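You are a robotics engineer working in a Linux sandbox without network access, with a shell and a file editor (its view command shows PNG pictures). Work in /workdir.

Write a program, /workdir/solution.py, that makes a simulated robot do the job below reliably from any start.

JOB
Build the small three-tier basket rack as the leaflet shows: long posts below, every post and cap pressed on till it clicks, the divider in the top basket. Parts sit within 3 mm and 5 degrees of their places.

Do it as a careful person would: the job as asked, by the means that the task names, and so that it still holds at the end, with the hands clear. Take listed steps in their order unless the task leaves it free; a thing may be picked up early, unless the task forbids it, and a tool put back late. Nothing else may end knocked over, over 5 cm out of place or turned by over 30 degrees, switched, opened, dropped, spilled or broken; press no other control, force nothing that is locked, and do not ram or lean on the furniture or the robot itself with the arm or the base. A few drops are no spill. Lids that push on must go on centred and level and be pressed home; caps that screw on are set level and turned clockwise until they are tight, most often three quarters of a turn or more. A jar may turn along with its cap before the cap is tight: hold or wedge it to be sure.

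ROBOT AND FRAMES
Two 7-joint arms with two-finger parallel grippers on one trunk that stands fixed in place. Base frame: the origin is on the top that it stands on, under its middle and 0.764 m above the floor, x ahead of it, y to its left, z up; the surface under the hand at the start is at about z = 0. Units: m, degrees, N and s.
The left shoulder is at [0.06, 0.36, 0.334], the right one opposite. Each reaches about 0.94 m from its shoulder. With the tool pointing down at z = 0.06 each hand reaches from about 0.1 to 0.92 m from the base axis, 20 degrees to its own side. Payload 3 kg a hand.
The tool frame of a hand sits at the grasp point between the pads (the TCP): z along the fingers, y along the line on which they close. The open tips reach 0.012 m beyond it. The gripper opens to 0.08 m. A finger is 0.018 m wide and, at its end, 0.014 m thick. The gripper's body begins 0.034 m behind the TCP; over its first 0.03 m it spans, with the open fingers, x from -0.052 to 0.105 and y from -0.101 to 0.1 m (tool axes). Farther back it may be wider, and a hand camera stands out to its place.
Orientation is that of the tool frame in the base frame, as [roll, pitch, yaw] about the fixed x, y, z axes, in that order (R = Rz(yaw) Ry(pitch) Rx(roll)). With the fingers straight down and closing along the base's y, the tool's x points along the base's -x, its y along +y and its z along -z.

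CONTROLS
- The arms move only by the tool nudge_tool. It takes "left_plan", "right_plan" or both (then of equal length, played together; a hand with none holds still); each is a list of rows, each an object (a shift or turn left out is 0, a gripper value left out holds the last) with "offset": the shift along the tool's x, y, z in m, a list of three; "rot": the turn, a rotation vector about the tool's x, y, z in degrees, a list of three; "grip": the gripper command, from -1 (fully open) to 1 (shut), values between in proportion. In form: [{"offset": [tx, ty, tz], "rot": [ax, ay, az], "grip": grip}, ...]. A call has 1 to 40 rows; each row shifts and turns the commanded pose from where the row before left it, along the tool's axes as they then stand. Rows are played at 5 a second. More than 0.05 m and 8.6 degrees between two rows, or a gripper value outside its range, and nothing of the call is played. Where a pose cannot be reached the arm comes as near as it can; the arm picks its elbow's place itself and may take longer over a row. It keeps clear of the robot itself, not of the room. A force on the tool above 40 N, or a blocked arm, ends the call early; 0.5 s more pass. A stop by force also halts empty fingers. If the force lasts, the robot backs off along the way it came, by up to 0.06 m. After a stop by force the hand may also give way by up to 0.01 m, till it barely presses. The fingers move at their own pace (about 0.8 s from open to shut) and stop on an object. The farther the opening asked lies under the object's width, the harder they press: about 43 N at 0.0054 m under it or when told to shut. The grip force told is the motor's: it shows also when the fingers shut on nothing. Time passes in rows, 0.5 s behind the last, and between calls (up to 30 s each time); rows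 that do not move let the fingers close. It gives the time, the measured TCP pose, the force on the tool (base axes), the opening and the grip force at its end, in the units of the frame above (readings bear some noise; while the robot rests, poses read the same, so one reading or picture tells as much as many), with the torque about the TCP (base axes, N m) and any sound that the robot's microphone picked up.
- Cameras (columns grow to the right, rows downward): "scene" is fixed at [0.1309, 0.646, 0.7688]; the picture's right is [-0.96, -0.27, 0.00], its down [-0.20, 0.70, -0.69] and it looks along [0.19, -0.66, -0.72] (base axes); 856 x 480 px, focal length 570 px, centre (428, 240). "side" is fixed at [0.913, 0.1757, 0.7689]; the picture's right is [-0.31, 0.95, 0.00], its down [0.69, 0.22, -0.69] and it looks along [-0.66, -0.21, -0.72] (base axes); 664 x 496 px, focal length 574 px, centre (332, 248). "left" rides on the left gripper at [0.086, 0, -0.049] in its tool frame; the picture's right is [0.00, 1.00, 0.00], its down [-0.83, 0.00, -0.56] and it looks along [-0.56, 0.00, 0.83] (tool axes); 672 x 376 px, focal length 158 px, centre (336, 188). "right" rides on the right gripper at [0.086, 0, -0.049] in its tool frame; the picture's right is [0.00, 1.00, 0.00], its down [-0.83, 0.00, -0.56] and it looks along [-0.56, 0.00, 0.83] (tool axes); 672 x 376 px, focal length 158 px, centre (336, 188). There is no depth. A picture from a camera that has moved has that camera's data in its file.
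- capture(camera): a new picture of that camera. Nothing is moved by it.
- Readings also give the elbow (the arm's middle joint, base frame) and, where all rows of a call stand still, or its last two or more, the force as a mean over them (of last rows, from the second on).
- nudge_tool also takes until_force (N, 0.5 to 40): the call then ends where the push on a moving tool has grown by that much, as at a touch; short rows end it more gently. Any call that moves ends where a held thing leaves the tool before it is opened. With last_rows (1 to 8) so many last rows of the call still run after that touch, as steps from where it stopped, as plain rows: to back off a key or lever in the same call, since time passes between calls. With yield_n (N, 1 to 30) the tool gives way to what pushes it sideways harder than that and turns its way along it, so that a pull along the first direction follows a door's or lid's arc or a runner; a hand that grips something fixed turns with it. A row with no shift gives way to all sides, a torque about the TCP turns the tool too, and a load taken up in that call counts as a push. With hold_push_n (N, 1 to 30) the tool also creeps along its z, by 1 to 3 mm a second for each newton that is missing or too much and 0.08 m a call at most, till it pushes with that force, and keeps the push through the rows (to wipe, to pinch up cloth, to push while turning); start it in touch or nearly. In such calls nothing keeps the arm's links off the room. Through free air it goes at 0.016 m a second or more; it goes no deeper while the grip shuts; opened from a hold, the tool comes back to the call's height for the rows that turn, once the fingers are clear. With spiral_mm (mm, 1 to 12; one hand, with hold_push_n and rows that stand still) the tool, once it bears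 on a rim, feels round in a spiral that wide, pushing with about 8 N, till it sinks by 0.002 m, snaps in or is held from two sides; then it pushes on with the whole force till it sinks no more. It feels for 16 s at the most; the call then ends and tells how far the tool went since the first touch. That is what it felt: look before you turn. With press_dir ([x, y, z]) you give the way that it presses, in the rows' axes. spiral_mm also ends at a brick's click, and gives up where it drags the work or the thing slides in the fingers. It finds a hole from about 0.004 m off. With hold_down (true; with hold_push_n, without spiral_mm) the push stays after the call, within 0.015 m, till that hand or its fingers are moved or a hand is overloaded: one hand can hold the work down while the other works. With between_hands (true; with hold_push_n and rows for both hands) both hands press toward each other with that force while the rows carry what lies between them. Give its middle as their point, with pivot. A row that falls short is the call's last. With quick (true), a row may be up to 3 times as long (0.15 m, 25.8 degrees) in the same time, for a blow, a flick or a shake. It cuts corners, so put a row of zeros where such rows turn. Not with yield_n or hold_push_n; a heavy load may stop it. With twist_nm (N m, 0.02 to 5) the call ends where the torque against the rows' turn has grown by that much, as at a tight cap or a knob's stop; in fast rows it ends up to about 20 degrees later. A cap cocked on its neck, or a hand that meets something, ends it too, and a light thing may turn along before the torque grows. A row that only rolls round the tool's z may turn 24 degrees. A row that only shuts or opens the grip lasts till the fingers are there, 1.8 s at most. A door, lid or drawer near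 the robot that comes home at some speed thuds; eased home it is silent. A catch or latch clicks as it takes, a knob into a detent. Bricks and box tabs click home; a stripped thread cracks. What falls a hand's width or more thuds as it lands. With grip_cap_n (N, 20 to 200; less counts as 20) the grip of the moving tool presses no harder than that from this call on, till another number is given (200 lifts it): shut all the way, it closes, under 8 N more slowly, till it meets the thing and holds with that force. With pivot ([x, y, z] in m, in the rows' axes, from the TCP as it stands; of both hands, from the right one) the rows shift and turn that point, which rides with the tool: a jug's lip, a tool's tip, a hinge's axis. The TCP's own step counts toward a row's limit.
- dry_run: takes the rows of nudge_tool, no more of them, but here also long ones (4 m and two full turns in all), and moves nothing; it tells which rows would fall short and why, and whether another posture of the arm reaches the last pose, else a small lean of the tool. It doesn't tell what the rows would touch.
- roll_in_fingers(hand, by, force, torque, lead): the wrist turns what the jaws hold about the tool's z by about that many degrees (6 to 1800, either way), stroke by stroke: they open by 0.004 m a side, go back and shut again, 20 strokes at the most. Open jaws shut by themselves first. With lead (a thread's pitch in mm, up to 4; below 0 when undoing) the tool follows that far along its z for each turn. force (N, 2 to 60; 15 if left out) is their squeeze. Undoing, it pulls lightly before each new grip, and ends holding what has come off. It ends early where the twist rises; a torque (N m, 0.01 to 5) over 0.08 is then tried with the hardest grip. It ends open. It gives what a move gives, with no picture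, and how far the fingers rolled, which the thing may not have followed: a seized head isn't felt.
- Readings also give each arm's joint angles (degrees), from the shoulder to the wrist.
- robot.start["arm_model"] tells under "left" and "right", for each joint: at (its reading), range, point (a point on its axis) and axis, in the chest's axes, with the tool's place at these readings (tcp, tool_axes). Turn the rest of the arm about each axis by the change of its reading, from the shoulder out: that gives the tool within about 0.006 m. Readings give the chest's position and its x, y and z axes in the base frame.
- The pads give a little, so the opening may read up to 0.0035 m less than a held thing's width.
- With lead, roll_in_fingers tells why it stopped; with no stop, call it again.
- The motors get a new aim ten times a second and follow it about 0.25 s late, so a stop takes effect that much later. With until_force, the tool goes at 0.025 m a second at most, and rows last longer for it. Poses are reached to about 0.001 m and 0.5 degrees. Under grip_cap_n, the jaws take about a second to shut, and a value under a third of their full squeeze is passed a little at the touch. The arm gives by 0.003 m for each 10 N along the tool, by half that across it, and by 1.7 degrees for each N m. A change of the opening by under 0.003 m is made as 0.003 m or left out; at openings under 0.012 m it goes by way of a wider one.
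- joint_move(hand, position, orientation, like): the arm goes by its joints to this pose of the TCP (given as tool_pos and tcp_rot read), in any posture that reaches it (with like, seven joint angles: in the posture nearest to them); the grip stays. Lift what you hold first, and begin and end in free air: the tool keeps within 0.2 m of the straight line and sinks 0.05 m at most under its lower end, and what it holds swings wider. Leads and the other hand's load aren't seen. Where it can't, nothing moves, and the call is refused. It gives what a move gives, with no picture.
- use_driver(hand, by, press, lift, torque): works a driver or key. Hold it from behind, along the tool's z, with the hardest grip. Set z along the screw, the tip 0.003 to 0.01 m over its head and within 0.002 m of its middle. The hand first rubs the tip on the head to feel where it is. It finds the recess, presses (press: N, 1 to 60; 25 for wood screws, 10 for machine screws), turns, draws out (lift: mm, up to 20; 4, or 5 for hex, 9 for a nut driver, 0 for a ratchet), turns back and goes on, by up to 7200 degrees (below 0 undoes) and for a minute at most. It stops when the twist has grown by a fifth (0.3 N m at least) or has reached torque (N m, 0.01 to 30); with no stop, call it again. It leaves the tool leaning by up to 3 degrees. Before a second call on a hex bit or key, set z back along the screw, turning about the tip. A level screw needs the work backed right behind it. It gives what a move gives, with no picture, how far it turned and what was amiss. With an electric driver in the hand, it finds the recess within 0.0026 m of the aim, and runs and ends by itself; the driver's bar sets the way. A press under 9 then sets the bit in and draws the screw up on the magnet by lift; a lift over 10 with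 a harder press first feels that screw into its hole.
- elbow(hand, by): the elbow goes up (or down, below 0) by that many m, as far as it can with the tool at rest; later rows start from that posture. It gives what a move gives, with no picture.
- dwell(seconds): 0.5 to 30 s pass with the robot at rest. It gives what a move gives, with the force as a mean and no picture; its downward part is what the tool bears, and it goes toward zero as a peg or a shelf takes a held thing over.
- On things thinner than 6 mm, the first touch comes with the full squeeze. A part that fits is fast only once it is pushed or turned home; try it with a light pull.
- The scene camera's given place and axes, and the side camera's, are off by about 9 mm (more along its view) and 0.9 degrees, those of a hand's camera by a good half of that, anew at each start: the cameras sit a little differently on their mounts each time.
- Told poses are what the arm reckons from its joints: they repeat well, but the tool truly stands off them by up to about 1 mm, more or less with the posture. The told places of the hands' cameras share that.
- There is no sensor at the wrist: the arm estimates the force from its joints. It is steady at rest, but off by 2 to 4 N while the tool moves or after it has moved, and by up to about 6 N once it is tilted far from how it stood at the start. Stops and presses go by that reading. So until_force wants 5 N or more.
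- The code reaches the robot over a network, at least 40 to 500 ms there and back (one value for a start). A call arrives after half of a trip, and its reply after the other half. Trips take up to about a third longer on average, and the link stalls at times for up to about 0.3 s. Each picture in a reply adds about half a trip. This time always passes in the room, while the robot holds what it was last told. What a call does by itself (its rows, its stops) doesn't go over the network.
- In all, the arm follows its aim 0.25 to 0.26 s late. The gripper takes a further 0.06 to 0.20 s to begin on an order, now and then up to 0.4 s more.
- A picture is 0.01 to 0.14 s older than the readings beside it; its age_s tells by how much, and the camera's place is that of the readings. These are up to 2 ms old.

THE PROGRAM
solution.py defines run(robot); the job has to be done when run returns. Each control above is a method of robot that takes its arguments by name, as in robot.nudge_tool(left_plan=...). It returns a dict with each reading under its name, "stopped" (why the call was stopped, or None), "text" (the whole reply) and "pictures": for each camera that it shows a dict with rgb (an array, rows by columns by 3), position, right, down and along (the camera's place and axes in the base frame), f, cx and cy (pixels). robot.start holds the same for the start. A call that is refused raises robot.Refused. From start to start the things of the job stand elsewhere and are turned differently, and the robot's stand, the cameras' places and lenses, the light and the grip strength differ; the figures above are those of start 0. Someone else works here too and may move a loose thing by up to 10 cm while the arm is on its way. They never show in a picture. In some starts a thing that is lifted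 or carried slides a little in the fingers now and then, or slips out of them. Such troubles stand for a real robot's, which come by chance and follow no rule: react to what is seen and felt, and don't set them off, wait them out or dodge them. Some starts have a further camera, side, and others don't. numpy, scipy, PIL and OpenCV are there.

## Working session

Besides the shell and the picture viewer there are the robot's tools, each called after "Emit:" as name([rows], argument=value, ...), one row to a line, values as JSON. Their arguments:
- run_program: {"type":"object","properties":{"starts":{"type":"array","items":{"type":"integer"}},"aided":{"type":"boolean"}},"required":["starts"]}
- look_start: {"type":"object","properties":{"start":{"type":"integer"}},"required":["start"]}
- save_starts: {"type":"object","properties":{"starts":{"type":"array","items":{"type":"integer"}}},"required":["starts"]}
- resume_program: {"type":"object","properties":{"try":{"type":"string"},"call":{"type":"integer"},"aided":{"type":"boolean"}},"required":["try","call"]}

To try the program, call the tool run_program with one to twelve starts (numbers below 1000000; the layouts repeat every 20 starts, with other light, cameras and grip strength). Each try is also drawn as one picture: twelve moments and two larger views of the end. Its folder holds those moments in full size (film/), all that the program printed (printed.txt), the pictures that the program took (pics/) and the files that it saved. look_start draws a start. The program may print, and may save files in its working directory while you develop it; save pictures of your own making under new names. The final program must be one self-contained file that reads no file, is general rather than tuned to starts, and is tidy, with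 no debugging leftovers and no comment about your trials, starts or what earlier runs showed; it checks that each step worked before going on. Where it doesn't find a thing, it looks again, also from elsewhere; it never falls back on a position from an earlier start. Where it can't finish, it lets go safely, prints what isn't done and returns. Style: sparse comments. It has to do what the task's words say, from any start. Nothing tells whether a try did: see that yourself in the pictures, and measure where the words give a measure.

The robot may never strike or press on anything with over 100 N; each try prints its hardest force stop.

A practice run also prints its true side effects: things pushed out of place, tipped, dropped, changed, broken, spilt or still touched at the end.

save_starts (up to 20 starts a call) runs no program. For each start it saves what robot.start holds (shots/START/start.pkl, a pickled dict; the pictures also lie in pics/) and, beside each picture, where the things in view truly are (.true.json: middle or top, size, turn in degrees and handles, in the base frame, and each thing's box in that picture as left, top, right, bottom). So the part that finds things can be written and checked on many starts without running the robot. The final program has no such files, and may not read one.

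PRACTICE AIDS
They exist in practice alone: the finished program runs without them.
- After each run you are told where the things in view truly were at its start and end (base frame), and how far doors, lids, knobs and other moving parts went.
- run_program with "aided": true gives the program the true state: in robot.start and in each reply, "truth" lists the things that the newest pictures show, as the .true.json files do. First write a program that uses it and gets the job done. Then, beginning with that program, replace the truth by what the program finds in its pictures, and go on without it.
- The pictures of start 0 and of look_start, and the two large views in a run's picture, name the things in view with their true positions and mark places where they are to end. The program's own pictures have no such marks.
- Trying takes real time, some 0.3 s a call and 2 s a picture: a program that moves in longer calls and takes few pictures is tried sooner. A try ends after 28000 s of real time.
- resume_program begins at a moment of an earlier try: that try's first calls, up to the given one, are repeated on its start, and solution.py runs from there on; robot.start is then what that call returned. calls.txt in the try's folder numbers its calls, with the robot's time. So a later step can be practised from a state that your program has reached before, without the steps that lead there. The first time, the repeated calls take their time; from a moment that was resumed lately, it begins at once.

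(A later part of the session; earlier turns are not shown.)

```bash
cd /workdir && cat src/f_job.py | head -420
```

```text
GRIPPED = {'long post': 0.0148, 'short post': 0.0148, 'cap': 0.0177, 'basket': 0.003, 'footed basket': 0.003,
           'divider': 0.003}
ENTRY = {'long post': PEG, 'short post': SPIGOT - BOSS, 'cap': SPIGOT - BOSS, 'basket': SPIGOT, 'divider': 0.030}
SEARCH = [(0, 0), (0, 0), (1.2, 0), (-1.2, 0), (0, 1.0), (0, -1.0), (2.4, 0), (-2.4, 0)]
SEATED = {'long post': 0.005, 'short post': 0.005, 'cap': 0.005, 'basket': 0.0025, 'divider': 0.003}
ATTEMPTS, SIDE_MOVES = 10, 12


class Job:
    def __init__(self, robot):
        self.link = Link(robot)
        self.world = World([Arm(self.link, 'left'), Arm(self.link, 'right')])
        self.arm = self.helper = self.held = self.hold = self.grasped = self.spot = self.trying = None
        self.tours, self.side_moves, self.errand = 0, Counter(), False

    # Getting about

    def park(self, arm):
        rest = pose((0.40, 0.62 * arm.side, 0.5), pointing(30 * arm.side))
        way = self.route(arm, rest, arm.opening) if self.world.board else None
        arm.move(way[0] if way else raised(arm.aim, max(0.36 - arm.aim[2, 3], 0.001)))
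        for goal in way[1:-2] if way else ():
            arm.cross(goal)
        arm.cross(rest)
        # With the shoulder square, the other hand can come closest to it.
        arm.take_posture(arm.solve([rest], arm.joints + arm.joints[0] * np.array([-1, 0, 1, 0, 0, 0, 0]))[0][0])

    def use(self, arm):
        """Makes this the working arm, with the other one out of the way."""
        for other in (self.helper, self.arm):
            if other not in (arm, None):
                self.park(other)
        self.arm, self.helper = arm, None

    def load(self):
        """The box round the held part, in the tool's axes."""
        if self.held:
            corners = apply(self.hold, self.held.shape.vertices)
            return corners.min(0), corners.max(0)
        return None

    def route(self, arm, goal, opening):
        """Up, across and down to the goal, by the lowest way that has room; None if there is none."""
        start, load = arm.aim, self.load() if arm is self.arm else None
        room = self.world.room(self.held, more=[a.skin(a.T) for a in (self.arm, self.helper) if a not in (arm, None)])
        under = np.vstack([box(*b) for b in HAND + finger_boxes(opening) + [load] if b])
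        step = difference(goal, start)
        if np.linalg.norm(step[:2]) < 0.012 and np.linalg.norm(step[3:]) < 0.15:
            return [goal]
        lowest = self.world.clearance() - min((under @ T[2, :3]).min() for T in (start, goal))
        middle = (start[:3, 3] + goal[:3, 3]) / 2
        # Near the arms' columns there may be no room to turn, so ways round by the open middle are tried too.
        detours = [[]] + [[pose((x, y, 0), T[:3, :3])] for x, y in ((0.38, middle[1]), (0.38, 0)) for T in (goal, start)]
        levels = np.arange(min(max(min(start[2, 3], goal[2, 3]), lowest), 0.55), 0.56, 0.025)

        def lifted(T):
            poses = [raised(T, max(z - T[2, 3], 0)) for z in levels]
            highest = np.flatnonzero(arm.solve(poses)[3] > 6).max(initial=0)
            return [poses[min(i, highest)] for i in range(len(poses))]

        for stops in (list(stops) for detour in detours for stops in zip(*map(lifted, (start, *detour, goal)))):
            path = [T for A, B in zip(stops, stops[1:]) for T in arm.between(A, B)]
            if np.isfinite(room.strain(arm, path[:-1] or path, opening, load, 0.012)).all():
                return stops + [goal]
        return None

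    def follow(self, way, opening=None):
        arm = self.arm
        for i, goal in enumerate(way):
            if 0 < i == len(way) - 1 and self.world.missing() and goal[2, 3] < arm.aim[2, 3] - 0.01:
                if not arm.descend(goal[2, 3]):
                    raise Trouble('the hand met something on its way down')
            elif len(way) == 1 or np.linalg.norm(difference(goal, arm.aim)) > 0.002:
                (arm.cross if 0 < i < len(way) - 1 else arm.move)(goal, opening=opening)

    def travel(self, goal, opening=None):
        way = self.route(self.arm, goal, self.arm.opening if opening is None else opening)
        if way is None:
            raise Trouble(f'no free way for the {self.arm.name} arm')
        self.follow(way, opening)

    # Looking

    def look(self):
        """A picture of the scene. What is in the hand is measured in it first, and then left out."""
        view, part = self.arm.look(), self.held
        if part:
            self.check_grip()
            part.T = view.tool @ self.grasped
            fit_held(view, part, self.world.parts)
            self.hold = inverse(view.tool) @ part.T
            view.free *= view.uncovered(part.hulls, 4)
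        return view

    def look_from(self, poses):
        """A picture from the first of the poses that has room; none if none has."""
        opening = self.arm.opening if self.held else 0.08
        strains = self.world.room(self.held).strain(self.arm, poses, opening, self.load(), 0.015)
        for goal, strain in zip(poses, strains):
            way = self.route(self.arm, goal, opening) if strain < 4 and goal[2, 3] > self.world.clearance() else None
            if way:
                self.follow(way, None if self.held else opening)
                return [self.look()]
        return []

    def look_down(self, spot, yaw, pitch=0):
        return self.look_from([pose((*spot[:2], z + 0.08 * bool(self.held)), pointing(yaw, pitch))
                               for z in (0.18, 0.22, 0.27, 0.32, 0.37)])

    def tour(self, arm):
        """Pictures of the board's middle and of the end that is far from this arm; each tour sees it anew."""
        self.use(arm)
        variant = (0, 1, -1)[self.tours // 2 % 3]
        self.tours += 1
        far, middle, near = apply(self.world.board.T, [(0.03 + 0.04 * variant, (0.03 * variant - 0.22) * arm.side, 0),
                                                       (0.02 + 0.04 * variant, 0, 0), (-0.03, 0, 0)])
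        yaws = (np.array([30, -90, -210]) + 30 * variant) * arm.side
        stops = [(far, yaw) for yaw in yaws] + [(middle, yaw) for yaw in yaws[::-1]] + [(middle, 0, 30), (near, 0, -15)]
        return [view for stop in stops for view in self.look_down(*stop)]

    def first_survey(self):
        """Finds the board and the baskets, and calibrates both hand cameras on them."""
        world, views = self.world, []
        for arm in world.arms:
            self.park(arm)
        self.use(world.arms[0])
        for y in (0.2, 0.0, -0.2):
            self.arm.cross(pose((0.38, y, 0.38), pointing(0, 25)), opening=0.08)
            views.append(self.arm.look())
        learn_wood(self.arm.camera, views)
        world.board = Board(views)
        for arm in world.arms:
            seen = self.tour(arm)
            learn_wood(arm.camera, seen)
            views += seen
        spots = [T for T in basket_spots(views, 0.057) if world.board.margin(T[:3, 3]) > -0.03]
        if len(spots) < 3:
            raise Trouble('not all baskets are in sight')
        baskets, cameras = [Part('basket', T) for T in spots[:3]], [arm.camera for arm in world.arms]
        fit([Body([b], (10, 10, 4, 0.5, 0.5, 5)) for b in baskets], views, baskets, (12, 12, 8, 8, 5, 5, 3, 2), cameras)
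        baskets.sort(key=lambda b: -b.T[2, 3])
        baskets = [standing(kind, b.T) for kind, b in zip(('footed basket', 'basket', 'basket'), baskets)]
        fit([resting(b) for b in baskets], views, baskets, (3, 2, 2), cameras)
        if min(share(baskets, [v for v in views if v.camera is c], baskets) for c in cameras) < 0.55:
            raise Trouble('the hand cameras do not agree about the baskets')
        for view in views:
            view.grade()
        world.board = Board(views)
        world.board.find_leaflet(views, unhidden(views, baskets))
        world.rack, world.loose = baskets[:1], baskets[1:]
        world.loose += find_standing(views, world.board, world.parts, world.missing())
        world.note_holders()
        self.find(views)

    def fit_rack(self, views, start, reaches=(5, 3, 2, 2), tilt=0.25):
        """Measures the rack's place, starting from that pose; tells how well it shows there."""
        world = self.world
        world.place_rack(standing('footed basket', start).T)
        fit([Body(world.rack, (4, 4, 0.5 + tilt, tilt, tilt, 2))], views, world.parts, reaches)
        return share(world.rack, views, world.parts)

    def track_rack(self, views):
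        """Measures the rack where it was, and a little farther round if it shows badly there."""
        base = self.world.rack[0]
        was = base.T
        clear, found = self.fit_rack(views, was), base.T
        if clear < 0.55:
            wider = self.fit_rack(views, was, (12, 8, 5, 3, 2), 0.05)
            if wider > max(clear + 0.12, 0.55):
                return wider
            self.world.place_rack(found)
        return clear

    def refind_rack(self, views):
        """Measures the rack, and looks whether it has been moved if it shows badly; False if it is nowhere."""
        world, base = self.world, self.world.rack[0]
        best = self.track_rack(views), base.T
        was, top = base.T, max(p.T[2, 3] for p in world.rack if p.shape.pink)
        for spot, spin in product(basket_spots(views, top) if best[0] < 0.6 else (), spins('basket')):
            if not any(p.covers(spot[:3, 3]) for p in world.loose if p is not self.held):
                sure, moved = self.fit_rack(views, spot @ spin, (8, 5, 3, 2)), difference(base.T, was)
                sure -= 0.3 * np.linalg.norm(moved[:2]) + 0.01 * abs(moved[5])
                if sure > max(best[0], 0.4):
                    best = sure, base.T
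        world.place_rack(best[1])
        return best[0] > 0.35

    def update(self, views):
        """Measures the known parts anew and forgets those that are gone; False if the rack does not show."""
        world = self.world
        for part in [p for p in world.loose if p is not self.held]:
            close, part.cleared_at = nearest(views, part.middle, 8), None
            fit([resting(part)], close, world.parts, (4, 2, 2))
            if absent([part], close, world.parts, 0.4):
                world.loose.remove(part)
        if not self.refind_rack(views):
            return False
        for part in [p for p in world.rack if p.kind == world.to_do[0][0] and p.kind in ROUND and not p.clicked]:
            if absent([part], nearest(views, part.middle, 8), world.parts):
                world.detach(part)
        return True

    def find(self, views):
        """Finds the missing parts, and counts to the rack any that sits in an open place."""
        world, known = self.world, len(self.world.loose)
        world.loose += find_standing(views, world.board, world.parts, world.missing())
        world.loose += find_fallen(views, world.board, world.parts, world.missing())
        for part in world.loose[known:]:
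            self.sight(part, views)
            self.adopt(part)

    def sight(self, part, views):
        """Settles how a part lies, from these pictures and the earlier ones of it."""
        part.sightings = nearest(part.sightings + views, part.middle, 6)
        if part.kind == 'cap':
            right_way_up(part, part.sightings, self.world.parts)
        bed(part, part.sightings, self.world.parts)

    def adopt(self, part):
        kind, slots = self.world.to_do[0]
        for place in [T @ spin for T in slots for spin in spins(kind)] if part.kind == kind else ():
            if apart(kind, self.world.rack[0].T @ place, part.T) < SEATED[kind]:
                self.world.attach(part, place)
                return True
        return False

    def look_round(self):
        """Pictures from three sides of the spot under the hand."""
        board = self.world.board.T
        here = apply(board, np.clip(apply(inverse(board), self.arm.T[:3, 3]), (-0.03, -0.25, 0), (0.05, 0.25, 0)))
        return [view for yaw in (30, -90, -210) for view in self.look_down(here, yaw * self.arm.side)]

    def survey(self, unsure=None):
        """Looks round from where the hand is, and all over if something is missing."""
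        world = self.world
        if not world.rack:
            return self.first_survey()
        views = self.look_round()
        if unsure:
            world.loose.remove(unsure)
        rack_shows = self.update(views)
        if rack_shows and world.missing():
            self.find(views)
        if (not rack_shows or world.missing()) and not self.held:
            views += [view for arm in sorted(world.arms, key=lambda a: a is not self.arm) for view in self.tour(arm)]
            self.update(views)
            self.find(views)
            if not self.update(views):
                raise Trouble('the rack is not to be found')

    # Taking and setting

    def approach(self, move):
        """Brings the fingers over a part and measures it from there."""
        arm, part, world = move.arm, move.part, self.world
        self.use(arm)
        for _ in range(3):
            goal, was = part.T @ move.grasp.T, part.T
            self.trying = goal
            self.travel(raised(goal, part.span[1] + 0.026 - goal[2, 3]), move.grasp.opening)
            view = arm.look()
            fit([resting(*world.group(part))], [view], world.parts, (6, 4, 2, 2))
            if absent(world.group(part), [view], world.parts):
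                raise Trouble(f'the {part.kind} is no longer where it was')
            if part.kind == 'cap' and (part.fallen or part.sightings):
                self.recheck(part, view)
            if apart(part.kind, part.T, was) < 0.005:
                break
        arm.take_posture(arm.solve([arm.T])[0][0])

    def recheck(self, cap, view):
        """Makes sure from close by that a cap has its foot where it seemed to."""
        twin = Part('cap', cap.T)
        right_way_up(twin, [view] + cap.sightings[:3], [p for p in self.world.parts if p is not cap])
        if twin.T[:3, 2] @ cap.T[:3, 2] < 0.8:
            cap.T, self.trying = twin.T, None
            self.sight(cap, [view])
            raise Trouble('the cap lies otherwise than it seemed')

    def seize(self, move):
        """Lowers the fingers round a part and shuts them; returns its pose in the tool's axes."""
        arm, part, goal = move.arm, move.part, move.part.T @ move.grasp.T
        arm.settle(raised(goal, arm.T[2, 3] - goal[2, 3] - 0.008), 0.0008)
        if not arm.descend(goal[2, 3] + arm.aim[2, 3] - arm.T[2, 3]):
            raise Trouble(f'the fingers met something at the {part.kind}')
        arm.settle(goal, 0.0008)
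        by_edges = part.kind == 'divider' and part.fallen
        if by_edges:
            arm.sink(0.003, 5, step=0.0005)
        width = DIVIDER_HEIGHT - 0.001 if by_edges else GRIPPED[part.kind]
        arm.grip(0, 20 if by_edges else 200)
        if not -min(0.003, width / 2) < arm.opening - width < (0.01 if self.errand and part.fallen else 0.002):
            arm.grip(move.grasp.opening)
            raise Trouble(f'the fingers did not shut on the {part.kind} as they should')
        return centred(part.kind, inverse(arm.T) @ part.T, move.grasp.T)

    def take(self, move):
        part, fallen = move.part, move.part.fallen
        self.approach(move)
        self.hold = self.grasped = self.seize(move)
        self.held, self.spot, part.sightings = part, move.spot if self.errand else part.T, []
        move.arm.rise(0.03)
        self.check_grip()
        if fallen:
            self.look()

    def hand_over(self):
        """Passes a post or the divider that was picked up lying to the other hand, which takes its top."""
        giver, part, world = self.arm, self.held, self.world
        self.trying = world.meeting(giver, part, inverse(self.hold))
        self.travel(self.trying)
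        self.look()
        move = world.taking_over(giver, giver.T, part, part.T)
        if not np.isfinite(move.cost):
            raise Trouble(f'the other hand cannot get at the {part.kind}')
        taker, above = move.arm, raised(part.T @ move.grasp.T, 0.06)
        self.arm, self.helper, self.held = taker, giver, None
        try:
            self.travel(above, move.grasp.opening)
            self.hold = self.grasped = self.seize(move)
        except Trouble:
            self.arm, self.helper = giver, taker
            taker.rise(max(above[2, 3] - taker.aim[2, 3], 0.001))
            raise
        finally:
            self.held = part
        self.spot = pose((*self.spot[:2, 3], BOARD_Z))
        giver.grip(giver.opening + 0.025)
        giver.line(giver.aim @ pose(UP * -0.08), step=0.02)
        self.use(taker)
        self.check_grip()

    def gripped(self):
        return self.arm.opening > GRIPPED[self.held.kind] / 2

    def check_grip(self):
        kind = self.held.kind
        if not self.gripped():
            raise Trouble(f'the {kind} has left the fingers')
        if 'post' in kind and self.arm.opening < GRIPPED[kind] - 0.003:
            slid = LENGTH[kind] - inverse(self.grasped)[2, 3]
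            if slid > 0.001:
                self.hold = self.grasped = self.grasped @ pose(UP * -slid)
                self.errand = True
                raise Trouble(f'the {kind} has slid down to its spigot')

    def shift(self, move):
        """Slides a loose basket or the rack along the board."""
        arm, handle, by = move.arm, move.part, (move.spot - move.part.T)[:3, 3]
        self.approach(move)
        self.seize(move)
        start = arm.T
        try:
            arm.line(shifted(raised(arm.aim, 0.001), by), step=0.005, until_force=14)
            arm.ease()
        finally:
            for part in self.world.group(handle):
                part.T = shifted(part.T, (arm.T - start)[:3, 3] * (1, 1, 0))
            arm.grip(move.grasp.opening)
        arm.rise(0.05)
        self.survey()

    def roll(self, move):
        """Rolls a part a little way under the shut fingertips."""
        arm, part, by = move.arm, move.part, (move.spot - move.part.T)[:3, 3]
        self.approach(move)
        arm.settle(raised(part.T @ move.grasp.T, 0.005), 0.001)
        if not arm.sink(0.01, 5, step=0.001):
            arm.line(raised(arm.aim, -0.002))
            arm.line(shifted(arm.aim, by), step=0.003, until_force=12)
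        arm.rise(0.035)
        self.survey(unsure=part)

    def let_go(self):
        arm, part = self.arm, self.held
        part.T = arm.T @ self.hold
        arm.ease()
        arm.grip(max(OPENING[part.kind], arm.opening + 0.009))
        self.held = None
        arm.rise(part.span[1] + 0.035 - arm.T[2, 3])

    def put_down(self, spot=None):
        """Puts the held part on the board: at that pose, or wherever there is room, or where it was meant to go."""
        arm, part, world = self.arm, self.held, self.world

        def grasp():
            # A basket that has swung is put down the way it was taken, and the board rights it.
            return inverse(self.grasped if part.shape.pink and self.swung(self.grasped) else self.hold)

        def sag():
            return Part(part.kind, spot).span[0] - Part(part.kind, spot @ grasp() @ self.hold).span[0]

        if spot is None:
            spot = world.free_spot(arm, part, grasp())[1]
        if spot is None:
            spot = self.spot
        self.trying = spot @ grasp()
        self.travel(raised(self.trying, sag() + 0.025))
        self.look()
        goal, steady = spot @ grasp(), lean(spot) < 1 and self.hold[2, 2] < -0.8 and sag() < 0.002
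        arm.move(raised(goal, sag() + 0.02))
        if arm.descend(goal[2, 3] + 0.004):
            arm.sink(0.012, 5, step=0.001)
        self.let_go()
        part.T = settled(part, spot).T
        if not steady:
            return self.survey(unsure=part)
        views = [arm.look()]
        fit([resting(part)], views, world.parts, (6, 4, 2, 2))
        if absent([part], views, world.parts):
            raise Trouble(f'the {part.kind} does not rest where it was left')

    def swung(self, hold):
        return np.linalg.norm(difference(self.hold, hold)[3:]) > 0.1

    def hover(self, place, height):
        """Brings the held part that high over its place, with an eye on the rack; tells how well the rack shows."""
        arm, world, hold = self.arm, self.world, self.hold
        bulky = self.held.kind == 'basket'
```

```bash
cd /workdir && sed -n 420,640p src/f_job.py; cat tail.py
```

```text
        bulky = self.held.kind == 'basket'

        def tool(height):
            return raised(world.rack[0].T @ place, height) @ inverse(self.hold)

        def check(views):
            if self.swung(hold):
                self.errand = bulky
                raise Trouble(f'the {self.held.kind} has swung in the fingers')
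            if not views:
                return 0.0
            clear = self.track_rack(views)
            if absent(world.rack, views, world.parts, 0.42):
                raise Trouble('the rack is no longer where it was')
            return clear

        if not bulky:
            self.travel(tool(height))
            return check([self.look()])
        across = (world.rack[0].T[:3, 3] - tool(0)[:3, 3]) * (1, 1, 0)
        check(self.look_from([shifted(tool(height + h), across * k) for k in (1.3, 0.9) for h in (0.045, 0.075)]))
        self.travel(tool(height + 0.03))
        if not arm.descend(tool(height)[2, 3]):
            raise Trouble('the basket met something over the rack')
        # From here the basket hides the rack.
        self.look()
        return check([])

    def start_on(self, place):
        """Lowers the held part till it has begun to go onto its place on the rack."""
        arm, part, rack = self.arm, self.held, self.world.rack
        entry, gap = ENTRY[part.kind], 0.0035
        self.trying = rack[0].T @ place @ inverse(self.hold)
        over = max(p.span[1] for p in rack) + 0.012 - (rack[0].T @ place)[2, 3]
        if 'post' in part.kind and over > 0.05:
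            self.hover(place, over)
        for offset in SEARCH:
            clear = self.hover(place, entry + 0.016)
            goal = shifted(rack[0].T @ place @ inverse(self.hold), upright(arm.T)[:3, :2] @ offset * 1e-3)
            arm.settle(raised(goal, entry + 0.010), 0.001)
            if not arm.steer(raised(goal, entry + gap), 0.0004):
                gap = 0.007
            elif self.enters(place, gap + 0.0045, clear):
                return
            self.check_grip()
            arm.rise(0.02, step=0.004)
        raise Trouble(f'the {part.kind} does not go on')

    def enters(self, place, depth, clear):
        """Lowers the held part by that much, and tells whether it has found its way."""
        arm, part, base = self.arm, self.held, self.world.rack[0]
        free, hold = arm.push, self.hold
        if not arm.sink(depth, 6, step=0.0006) or arm.push > free + 4:
            return False
        # On a miss the rack may tip instead of pushing back, so a picture has to confirm it.
        view = self.look()
        steady = not clear or self.fit_rack([view], base.T, tilt=3) > 0.7 * clear
        off = difference(part.T, base.T @ place)
        self.hold = hold
        aligned = np.linalg.norm(off[:2]) < 0.004 and np.linalg.norm(off[3:5]) < 0.08
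        return steady and aligned and off[2] < ENTRY[part.kind] - 0.001

    def open_place(self):
        """The easiest open place on the rack for the part as it is held; None if it can be brought to none."""
        world, (kind, slots) = self.world, self.world.to_do[0]
        targets = [world.rack[0].T @ T for T in slots]
        cost, k, spin = world.put(world.room(self.held), self.arm, kind, targets, inverse(self.hold), spare=-0.001)
        return slots[k] @ spin if np.isfinite(cost) and kind == self.held.kind else None

    def mount(self):
        """Brings the held part to one of its open places and pushes it home."""
        arm, part, world = self.arm, self.held, self.world
        kind, clicks, place = part.kind, self.link.clicks, self.open_place()
        if place is None:
            raise Trouble(f'there is no room to set the {kind} as it is held')
        self.start_on(place)
        for _ in range(3):
            left = difference(arm.T @ self.hold, world.rack[0].T @ place)[2]
            if left < SEATED[kind] or arm.push > 12 or arm.sink(left + 0.001, 5, step=0.0015):
                break
        # The bare footed basket would tip under a push on one corner; its posts are pressed in pairs.
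        if kind in ('short post', 'cap') and self.link.clicks == clicks and self.hold[2, 2] < -0.6:
            if not arm.press(30, 0.004) and arm.push < 6:
                raise Trouble(f'the {kind} meets nothing to go onto')
        part.clicked = self.link.clicks > clicks
        self.let_go()
        if kind in ROUND:
            world.attach(part, place)
            views = [arm.look()]
            self.track_rack(views)
            if not part.clicked and absent([part], views, world.parts):
                raise Trouble(f'the {kind} does not stay on')
            return
        views = self.look_round()
        self.track_rack(views)
        part.T = max((part.T, world.rack[0].T @ place), key=lambda T: self.bears_out(part, T, views))
        if self.bears_out(part, part.T, views) < 0.3 or not self.adopt(part):
            world.loose.remove(part)
            raise Trouble(f'the {kind} does not sit in its place')

    def bears_out(self, part, T, views):
        """Fits the part, starting from that pose, and tells how well it shows."""
        part.T = T
        fit([adrift(part)], views, self.world.parts, (4, 2, 2))
        return share([part], views, self.world.parts)

    def press_pair(self, part):
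        """Presses a post or cap home while the other hand holds down the opposite corner."""
        world = self.world
        opposite = max((p for p in world.rack if p.kind == part.kind), key=lambda p: np.linalg.norm(p.middle - part.middle))
        touches = world.touch_both([part, opposite])
        if not touches:
            raise Trouble(f'the hands cannot both get at the {part.kind}s')
        for arm, _, goal in sorted(touches, key=lambda t: t[0] is not self.arm):
            if arm is not self.arm:
                self.arm, self.helper = arm, self.arm
            self.trying = goal
            self.travel(raised(goal, 0.02), 0.0)
        for arm, one, goal in touches:
            arm.settle(raised(goal, 0.004), 0.001)
            if arm.sink(0.008, 5, step=0.001) and arm.push < 3:
                raise Trouble(f'the {one.kind} is not under the fingers')
        for arm, one, _ in touches:
            if not one.clicked:
                one.clicked = arm.press(35, 0.004)
                one.presses += not one.clicked and arm.push > 30
                arm.ease()
                if one.presses > 1:
                    print(f'A {one.kind} goes no deeper under a firm push, though no click was heard.')
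                    one.clicked = True
        for arm, _, _ in touches:
            arm.rise(0.025)
        self.track_rack([self.look()])
        if not (part.clicked and opposite.clicked):
            raise Trouble(f'a {part.kind} did not click')

    def step(self):
        world = self.world
        kind, slots = world.to_do[0]
        if not slots:
            unclicked = [p for p in world.rack if p.kind in ROUND and not p.clicked]
            return self.press_pair(unclicked[0]) if unclicked else world.to_do.pop(0)
        if not self.held:
            move = self.choose()
            self.errand = move.spot is not None
            self.side_moves[len(world.rack)] += self.errand
            if move.slides:
                return self.shift(move) if move.grasp.opening else self.roll(move)
            self.take(move)
            planned = held_as(move.part.kind, move.grasp.T)
            if self.errand and not top_is_free(move.part.kind, planned):
                return self.put_down(move.spot if apart(move.part.kind, self.hold, inverse(planned)) < 0.004 else None)
        if self.errand:
            self.hand_over()
            self.errand = self.open_place() is None
        return self.put_down() if self.errand else self.mount()

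    def choose(self):
        """The next move: strays are seen to and caps cleared away before the rack grows round them."""
        world, (kind, slots) = self.world, self.world.to_do[0]
        aside = self.side_moves[len(world.rack)] < SIDE_MOVES
        strays = world.strays()
        wanted = [p for p in world.loose if p.kind == kind and p not in strays]
        wanted = [p for p in wanted if world.rack[0].covers(apply(p.T, p.shape.skin)).mean() > 0.2] or wanted
        move = (aside and next(filter(None, map(world.rescuing_move, strays)), None)
                or aside and len(slots) == len(CORNERS) and world.clearing_move()
                or world.mounting_move([p for p in wanted if not p.fallen], self.arm)
                or aside and next(filter(None, map(world.rescuing_move, wanted)), None))
        if not move:
            # What was found after a mishap may have been seen wrongly, so it is looked for anew.
            world.loose = [p for p in world.loose if p.kind != kind or not p.sightings]
            raise Trouble(f'no {kind} is within reach')
        return move

    def back_off(self):
        if self.held and not self.gripped():
            self.world.loose.remove(self.held)
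            self.held = None
        for arm in filter(None, (self.helper, self.arm)):
            arm.aim = arm.T
            arm.rise(np.clip(0.3 - arm.T[2, 3], 0.02, 0.04))
        if self.arm:
            self.use(self.arm)

    def recover(self, regrip):
        self.back_off()
        self.survey()
        part = self.held
        if part and part.kind != 'divider' and (regrip or self.errand):
            self.put_down()
            self.survey()

    def build(self):
        world, setbacks = self.world, Counter()
        while world.to_do and setbacks[len(world.rack)] < ATTEMPTS:
            try:
                self.recover(regrip=setbacks[len(world.rack)] % 2 == 0)
                while world.to_do:
                    self.step()
            except (Trouble, self.link.robot.Refused) as trouble:
                print(f'Looking again: {trouble}.')
                setbacks[len(world.rack)] += 1
                if self.trying is not None:
                    world.shunned.append(self.trying)
                self.trying = None

    def finish(self):
        """Puts down what is still held, takes the hands away and tells what is left undone."""
        for action in (self.back_off, lambda: self.held and self.put_down(), lambda: self.use(None)):
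            try:
                action()
            except (Trouble, self.link.robot.Refused) as trouble:
                print(f'While clearing up: {trouble}.')
        left = [f'{kind} ({len(slots) or "not pressed home"})' for kind, slots in self.world.to_do]
        print('Not done: ' + ', '.join(left) + '.' if left else 'The rack is built.')


def run(robot):
    job = Job(robot)
    job.build()
    job.finish()

# ---- development logging (not part of the final program)
import pickle, traceback, time as _time
np.set_printoptions(precision=2, suppress=True, linewidth=200)
_log = []; _views = []; _S = {'n': 0, 'job': None}
def log(*a):
    with open('log.txt', 'a') as f: print(*a, file=f)
def _mm(v): return np.round(np.asarray(v) * 1000, 1)
def _d(A, B):
    d = difference(A, B); return np.r_[d[:3] * 1000, np.degrees(d[3:])].round(1)
_call = Link.call
def call(self, control, **k):
    r = _call(self, control, **k); _S['n'] += 1
    if r['time'] > _S.get('limit', 2000): raise RuntimeError('development time limit')
    h = k.get('hand') or ('left' if 'left_plan' in k else 'right' if 'right_plan' in k or not (_S['job'] and getattr(_S['job'], 'arm', None)) else _S['job'].arm.name)
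    odd = [l for l in r['text'].splitlines() if ':' not in l or not (l.startswith(('left_', 'right_', 'chest', 'time', 'truth', 'things')))]
    odd = [l for l in odd if 'joints allow' not in l]
    log(f"  #{_S['n']} t{r['time']:.0f} {h[0]}{len(k.get(h + '_plan', [])) or control} {_mm(r[h + '_tool_pos'])} F{np.round(r[h + '_ft_force'], 1)} w{r[h + '_gripper_width'] * 1000:.1f}",
        f"u{k['until_force']}" if 'until_force' in k else '', np.round(r[h + '_joint angles']).astype(int) if (len(k.get(h + '_plan', [])) > 8 or control != 'nudge_tool') and 'until_force' not in k else '', ' | '.join(odd)[:200])
    return r
Link.call = call
_look = Arm.look
def look(self):
    b = self.bias.copy(); rob = self.link.robot; cap = rob.capture; got = []
    class P:
        def capture(s, **k): got.append(cap(**k)); return got[0]
    self.link.robot = P()
    try: v = _look(self)
    finally: self.link.robot = rob
    _S['n'] += 1; v.n = _S['n']; v.hand = self.name; v.truth = got[0].get('truth'); v.opening = self.opening; _S['view'] = v
    log(f"  #{_S['n']} look {self.name} bias{_mm(self.bias)}")
    return v
Arm.look = look
def _snap(tag):
    j = _S['job']; v = _S.get('view')
    if v is None or j.world.board is None: return
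    rec = dict(tag=tag, n=v.n, hand=v.hand, opening=v.opening, seat=v.camera.seat.copy(), wood=v.camera.wood, truth=v.truth, told=v.told,
               parts=[(p.kind, p.T.copy(), 'rack' if p in j.world.rack else 'held' if p is j.held else 'loose') for p in j.world.parts],
               extra=[{k: x for k, x in vars(p).items() if k not in ('kind', 'T', 'shape', 'sightings')} for p in j.world.parts],
               arms=[dict({k: x for k, x in vars(a).items() if k not in ('link', 'camera')}, camera=dict(vars(a.camera))) for a in j.world.arms], arm=j.arm and j.arm.name,
               board=dict(vars(j.world.board)), to_do=[(k, list(T)) for k, T in j.world.to_do], hold=j.hold, calls=_S['n'], holders=j.world.holders)
    with open('snaps.pkl', 'ab') as f: pickle.dump(rec, f)
def restore(robot, rec):
    j = Job.__new__(Job); j.link = Link(robot); arms = []; _S['job'] = j; _S['n'] = rec['calls']
    j.link.call('dwell', seconds=0.5)
    for d in rec['arms']:
        a = Arm.__new__(Arm); vars(a).update(d); a.link = j.link; a.camera = Camera(); vars(a.camera).update(d['camera']); arms.append(a)
        if a.aim is None: a.aim = a.T
    w = j.world = World(arms); w.board = Board.__new__(Board); vars(w.board).update(rec['board']); w.to_do = rec['to_do']; w.holders = rec['holders']
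    j.held = j.helper = j.trying = j.spot = None; j.tours = 2; j.side_moves = Counter(); j.errand = False; j.grasped = j.hold = rec['hold']; j.arm = {a.name: a for a in arms}.get(rec['arm'])
    for (k, T, where), extra in zip(rec['parts'], rec['extra']):
        p = Part(k, T); vars(p).update(extra); (w.rack if where == 'rack' else w.loose).append(p)
        if where == 'held': j.held = p
    return j
def _wrap(name, after=None):
    f = getattr(Job, name)
    def g(self, *a, **k):
        _S['job'] = self; t = _time.process_time()
        info = ''
        if a and isinstance(a[0], Move) and a[0].grasp:
            m = a[0]; T = m.part.T @ m.grasp.T
            info = f'{m.part.kind} {_mm(m.part.middle)} {m.arm.name} cost {m.cost:.1f} yaw {np.degrees(np.arctan2(-T[0, 1], T[1, 1])):.0f} pitch {np.degrees(np.arcsin(T[2, 0])):.0f} lean {lean(m.part.T):.0f} open {m.grasp.opening * 1000:.0f}' + (f' spot {_mm(m.spot[:3, 3])} lean {lean(m.spot):.0f}' if m.spot is not None else '')
        if name != 'sight': log(f'{name} {info}')
        hold = self.hold
        try: r = f(self, *a, **k)
        except Trouble as e:
            log(f'TROUBLE in {name}: {e}'); _snap(name + ' trouble'); raise
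        if after: after(self, hold, r)
        _snap(name)
        return r
    setattr(Job, name, g)
_jlook = Job.look
def jlook(j):
    hold = j.hold; v = _jlook(j)
    if j.held: log(f'  sight hold change {_d(j.hold, hold)}'); _snap('sight')
    return v
Job.look = jlook
_track = Job.track_rack
def track(j, views, *a, **k):
    r = _track(j, views, *a, **k); T = j.world.rack[0].T
    log(f'  rack {_mm(T[:3, 3])} {heading(T):.1f} lean {lean(T):.1f} share {r:.2f} views {len(views)}'); return r
Job.track_rack = track
def _mounted(j, *_):
    p = j.world.rack[-1]; log('  mounted', p.kind, 'clicked', p.clicked, f'rack {_mm(j.world.rack[0].T[:3, 3])} {heading(j.world.rack[0].T):.1f}')
_adopt = Job.adopt
def adopt(j, part):
    kind, slots = j.world.to_do[0]
    if kind == part.kind and slots and np.linalg.norm((part.middle - j.world.rack[0].middle)[:2]) < 0.115: log('  note adopt', kind, 'apart', min(round(1000 * apart(kind, j.world.rack[0].T @ T, part.T), 1) for T in slots), _d(part.T, j.world.rack[0].T @ slots[0])[:5])
    return _adopt(j, part)
Job.adopt = adopt
def _lies(j, *_):
    if any(p.sightings or lean(p.T) > 5 for p in j.world.loose): log('  note lies', [(p.kind, _mm(p.middle).round().astype(int).tolist(), round(lean(p.T))) for p in j.world.loose if p.sightings or lean(p.T) > 5])
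def _listed(j, *_):
    log('  parts', [(p.kind, _mm(p.middle).round().astype(int).tolist(), round(lean(p.T))) for p in j.world.loose], 'missing', j.world.missing())
for _n, _a in (('first_survey', None), ('update', None), ('find', _listed), ('take', None), ('put_down', None), ('mount', _mounted), ('let_go', None), ('back_off', None), ('press_pair', None), ('shift', None), ('hand_over', None), ('roll', None), ('survey', _lies), ('recheck', None)):
    if hasattr(Job, _n): _wrap(_n, _a)
_run = run
def run(robot):
    try: experiment(restore(robot, pickle.loads(STATE))) if 'STATE' in globals() else _run(robot)
    except Exception:
        log(traceback.format_exc()); print(traceback.format_exc()[-600:])
    print('cpu', round(_time.process_time()), 'calls', _S['n'])
```

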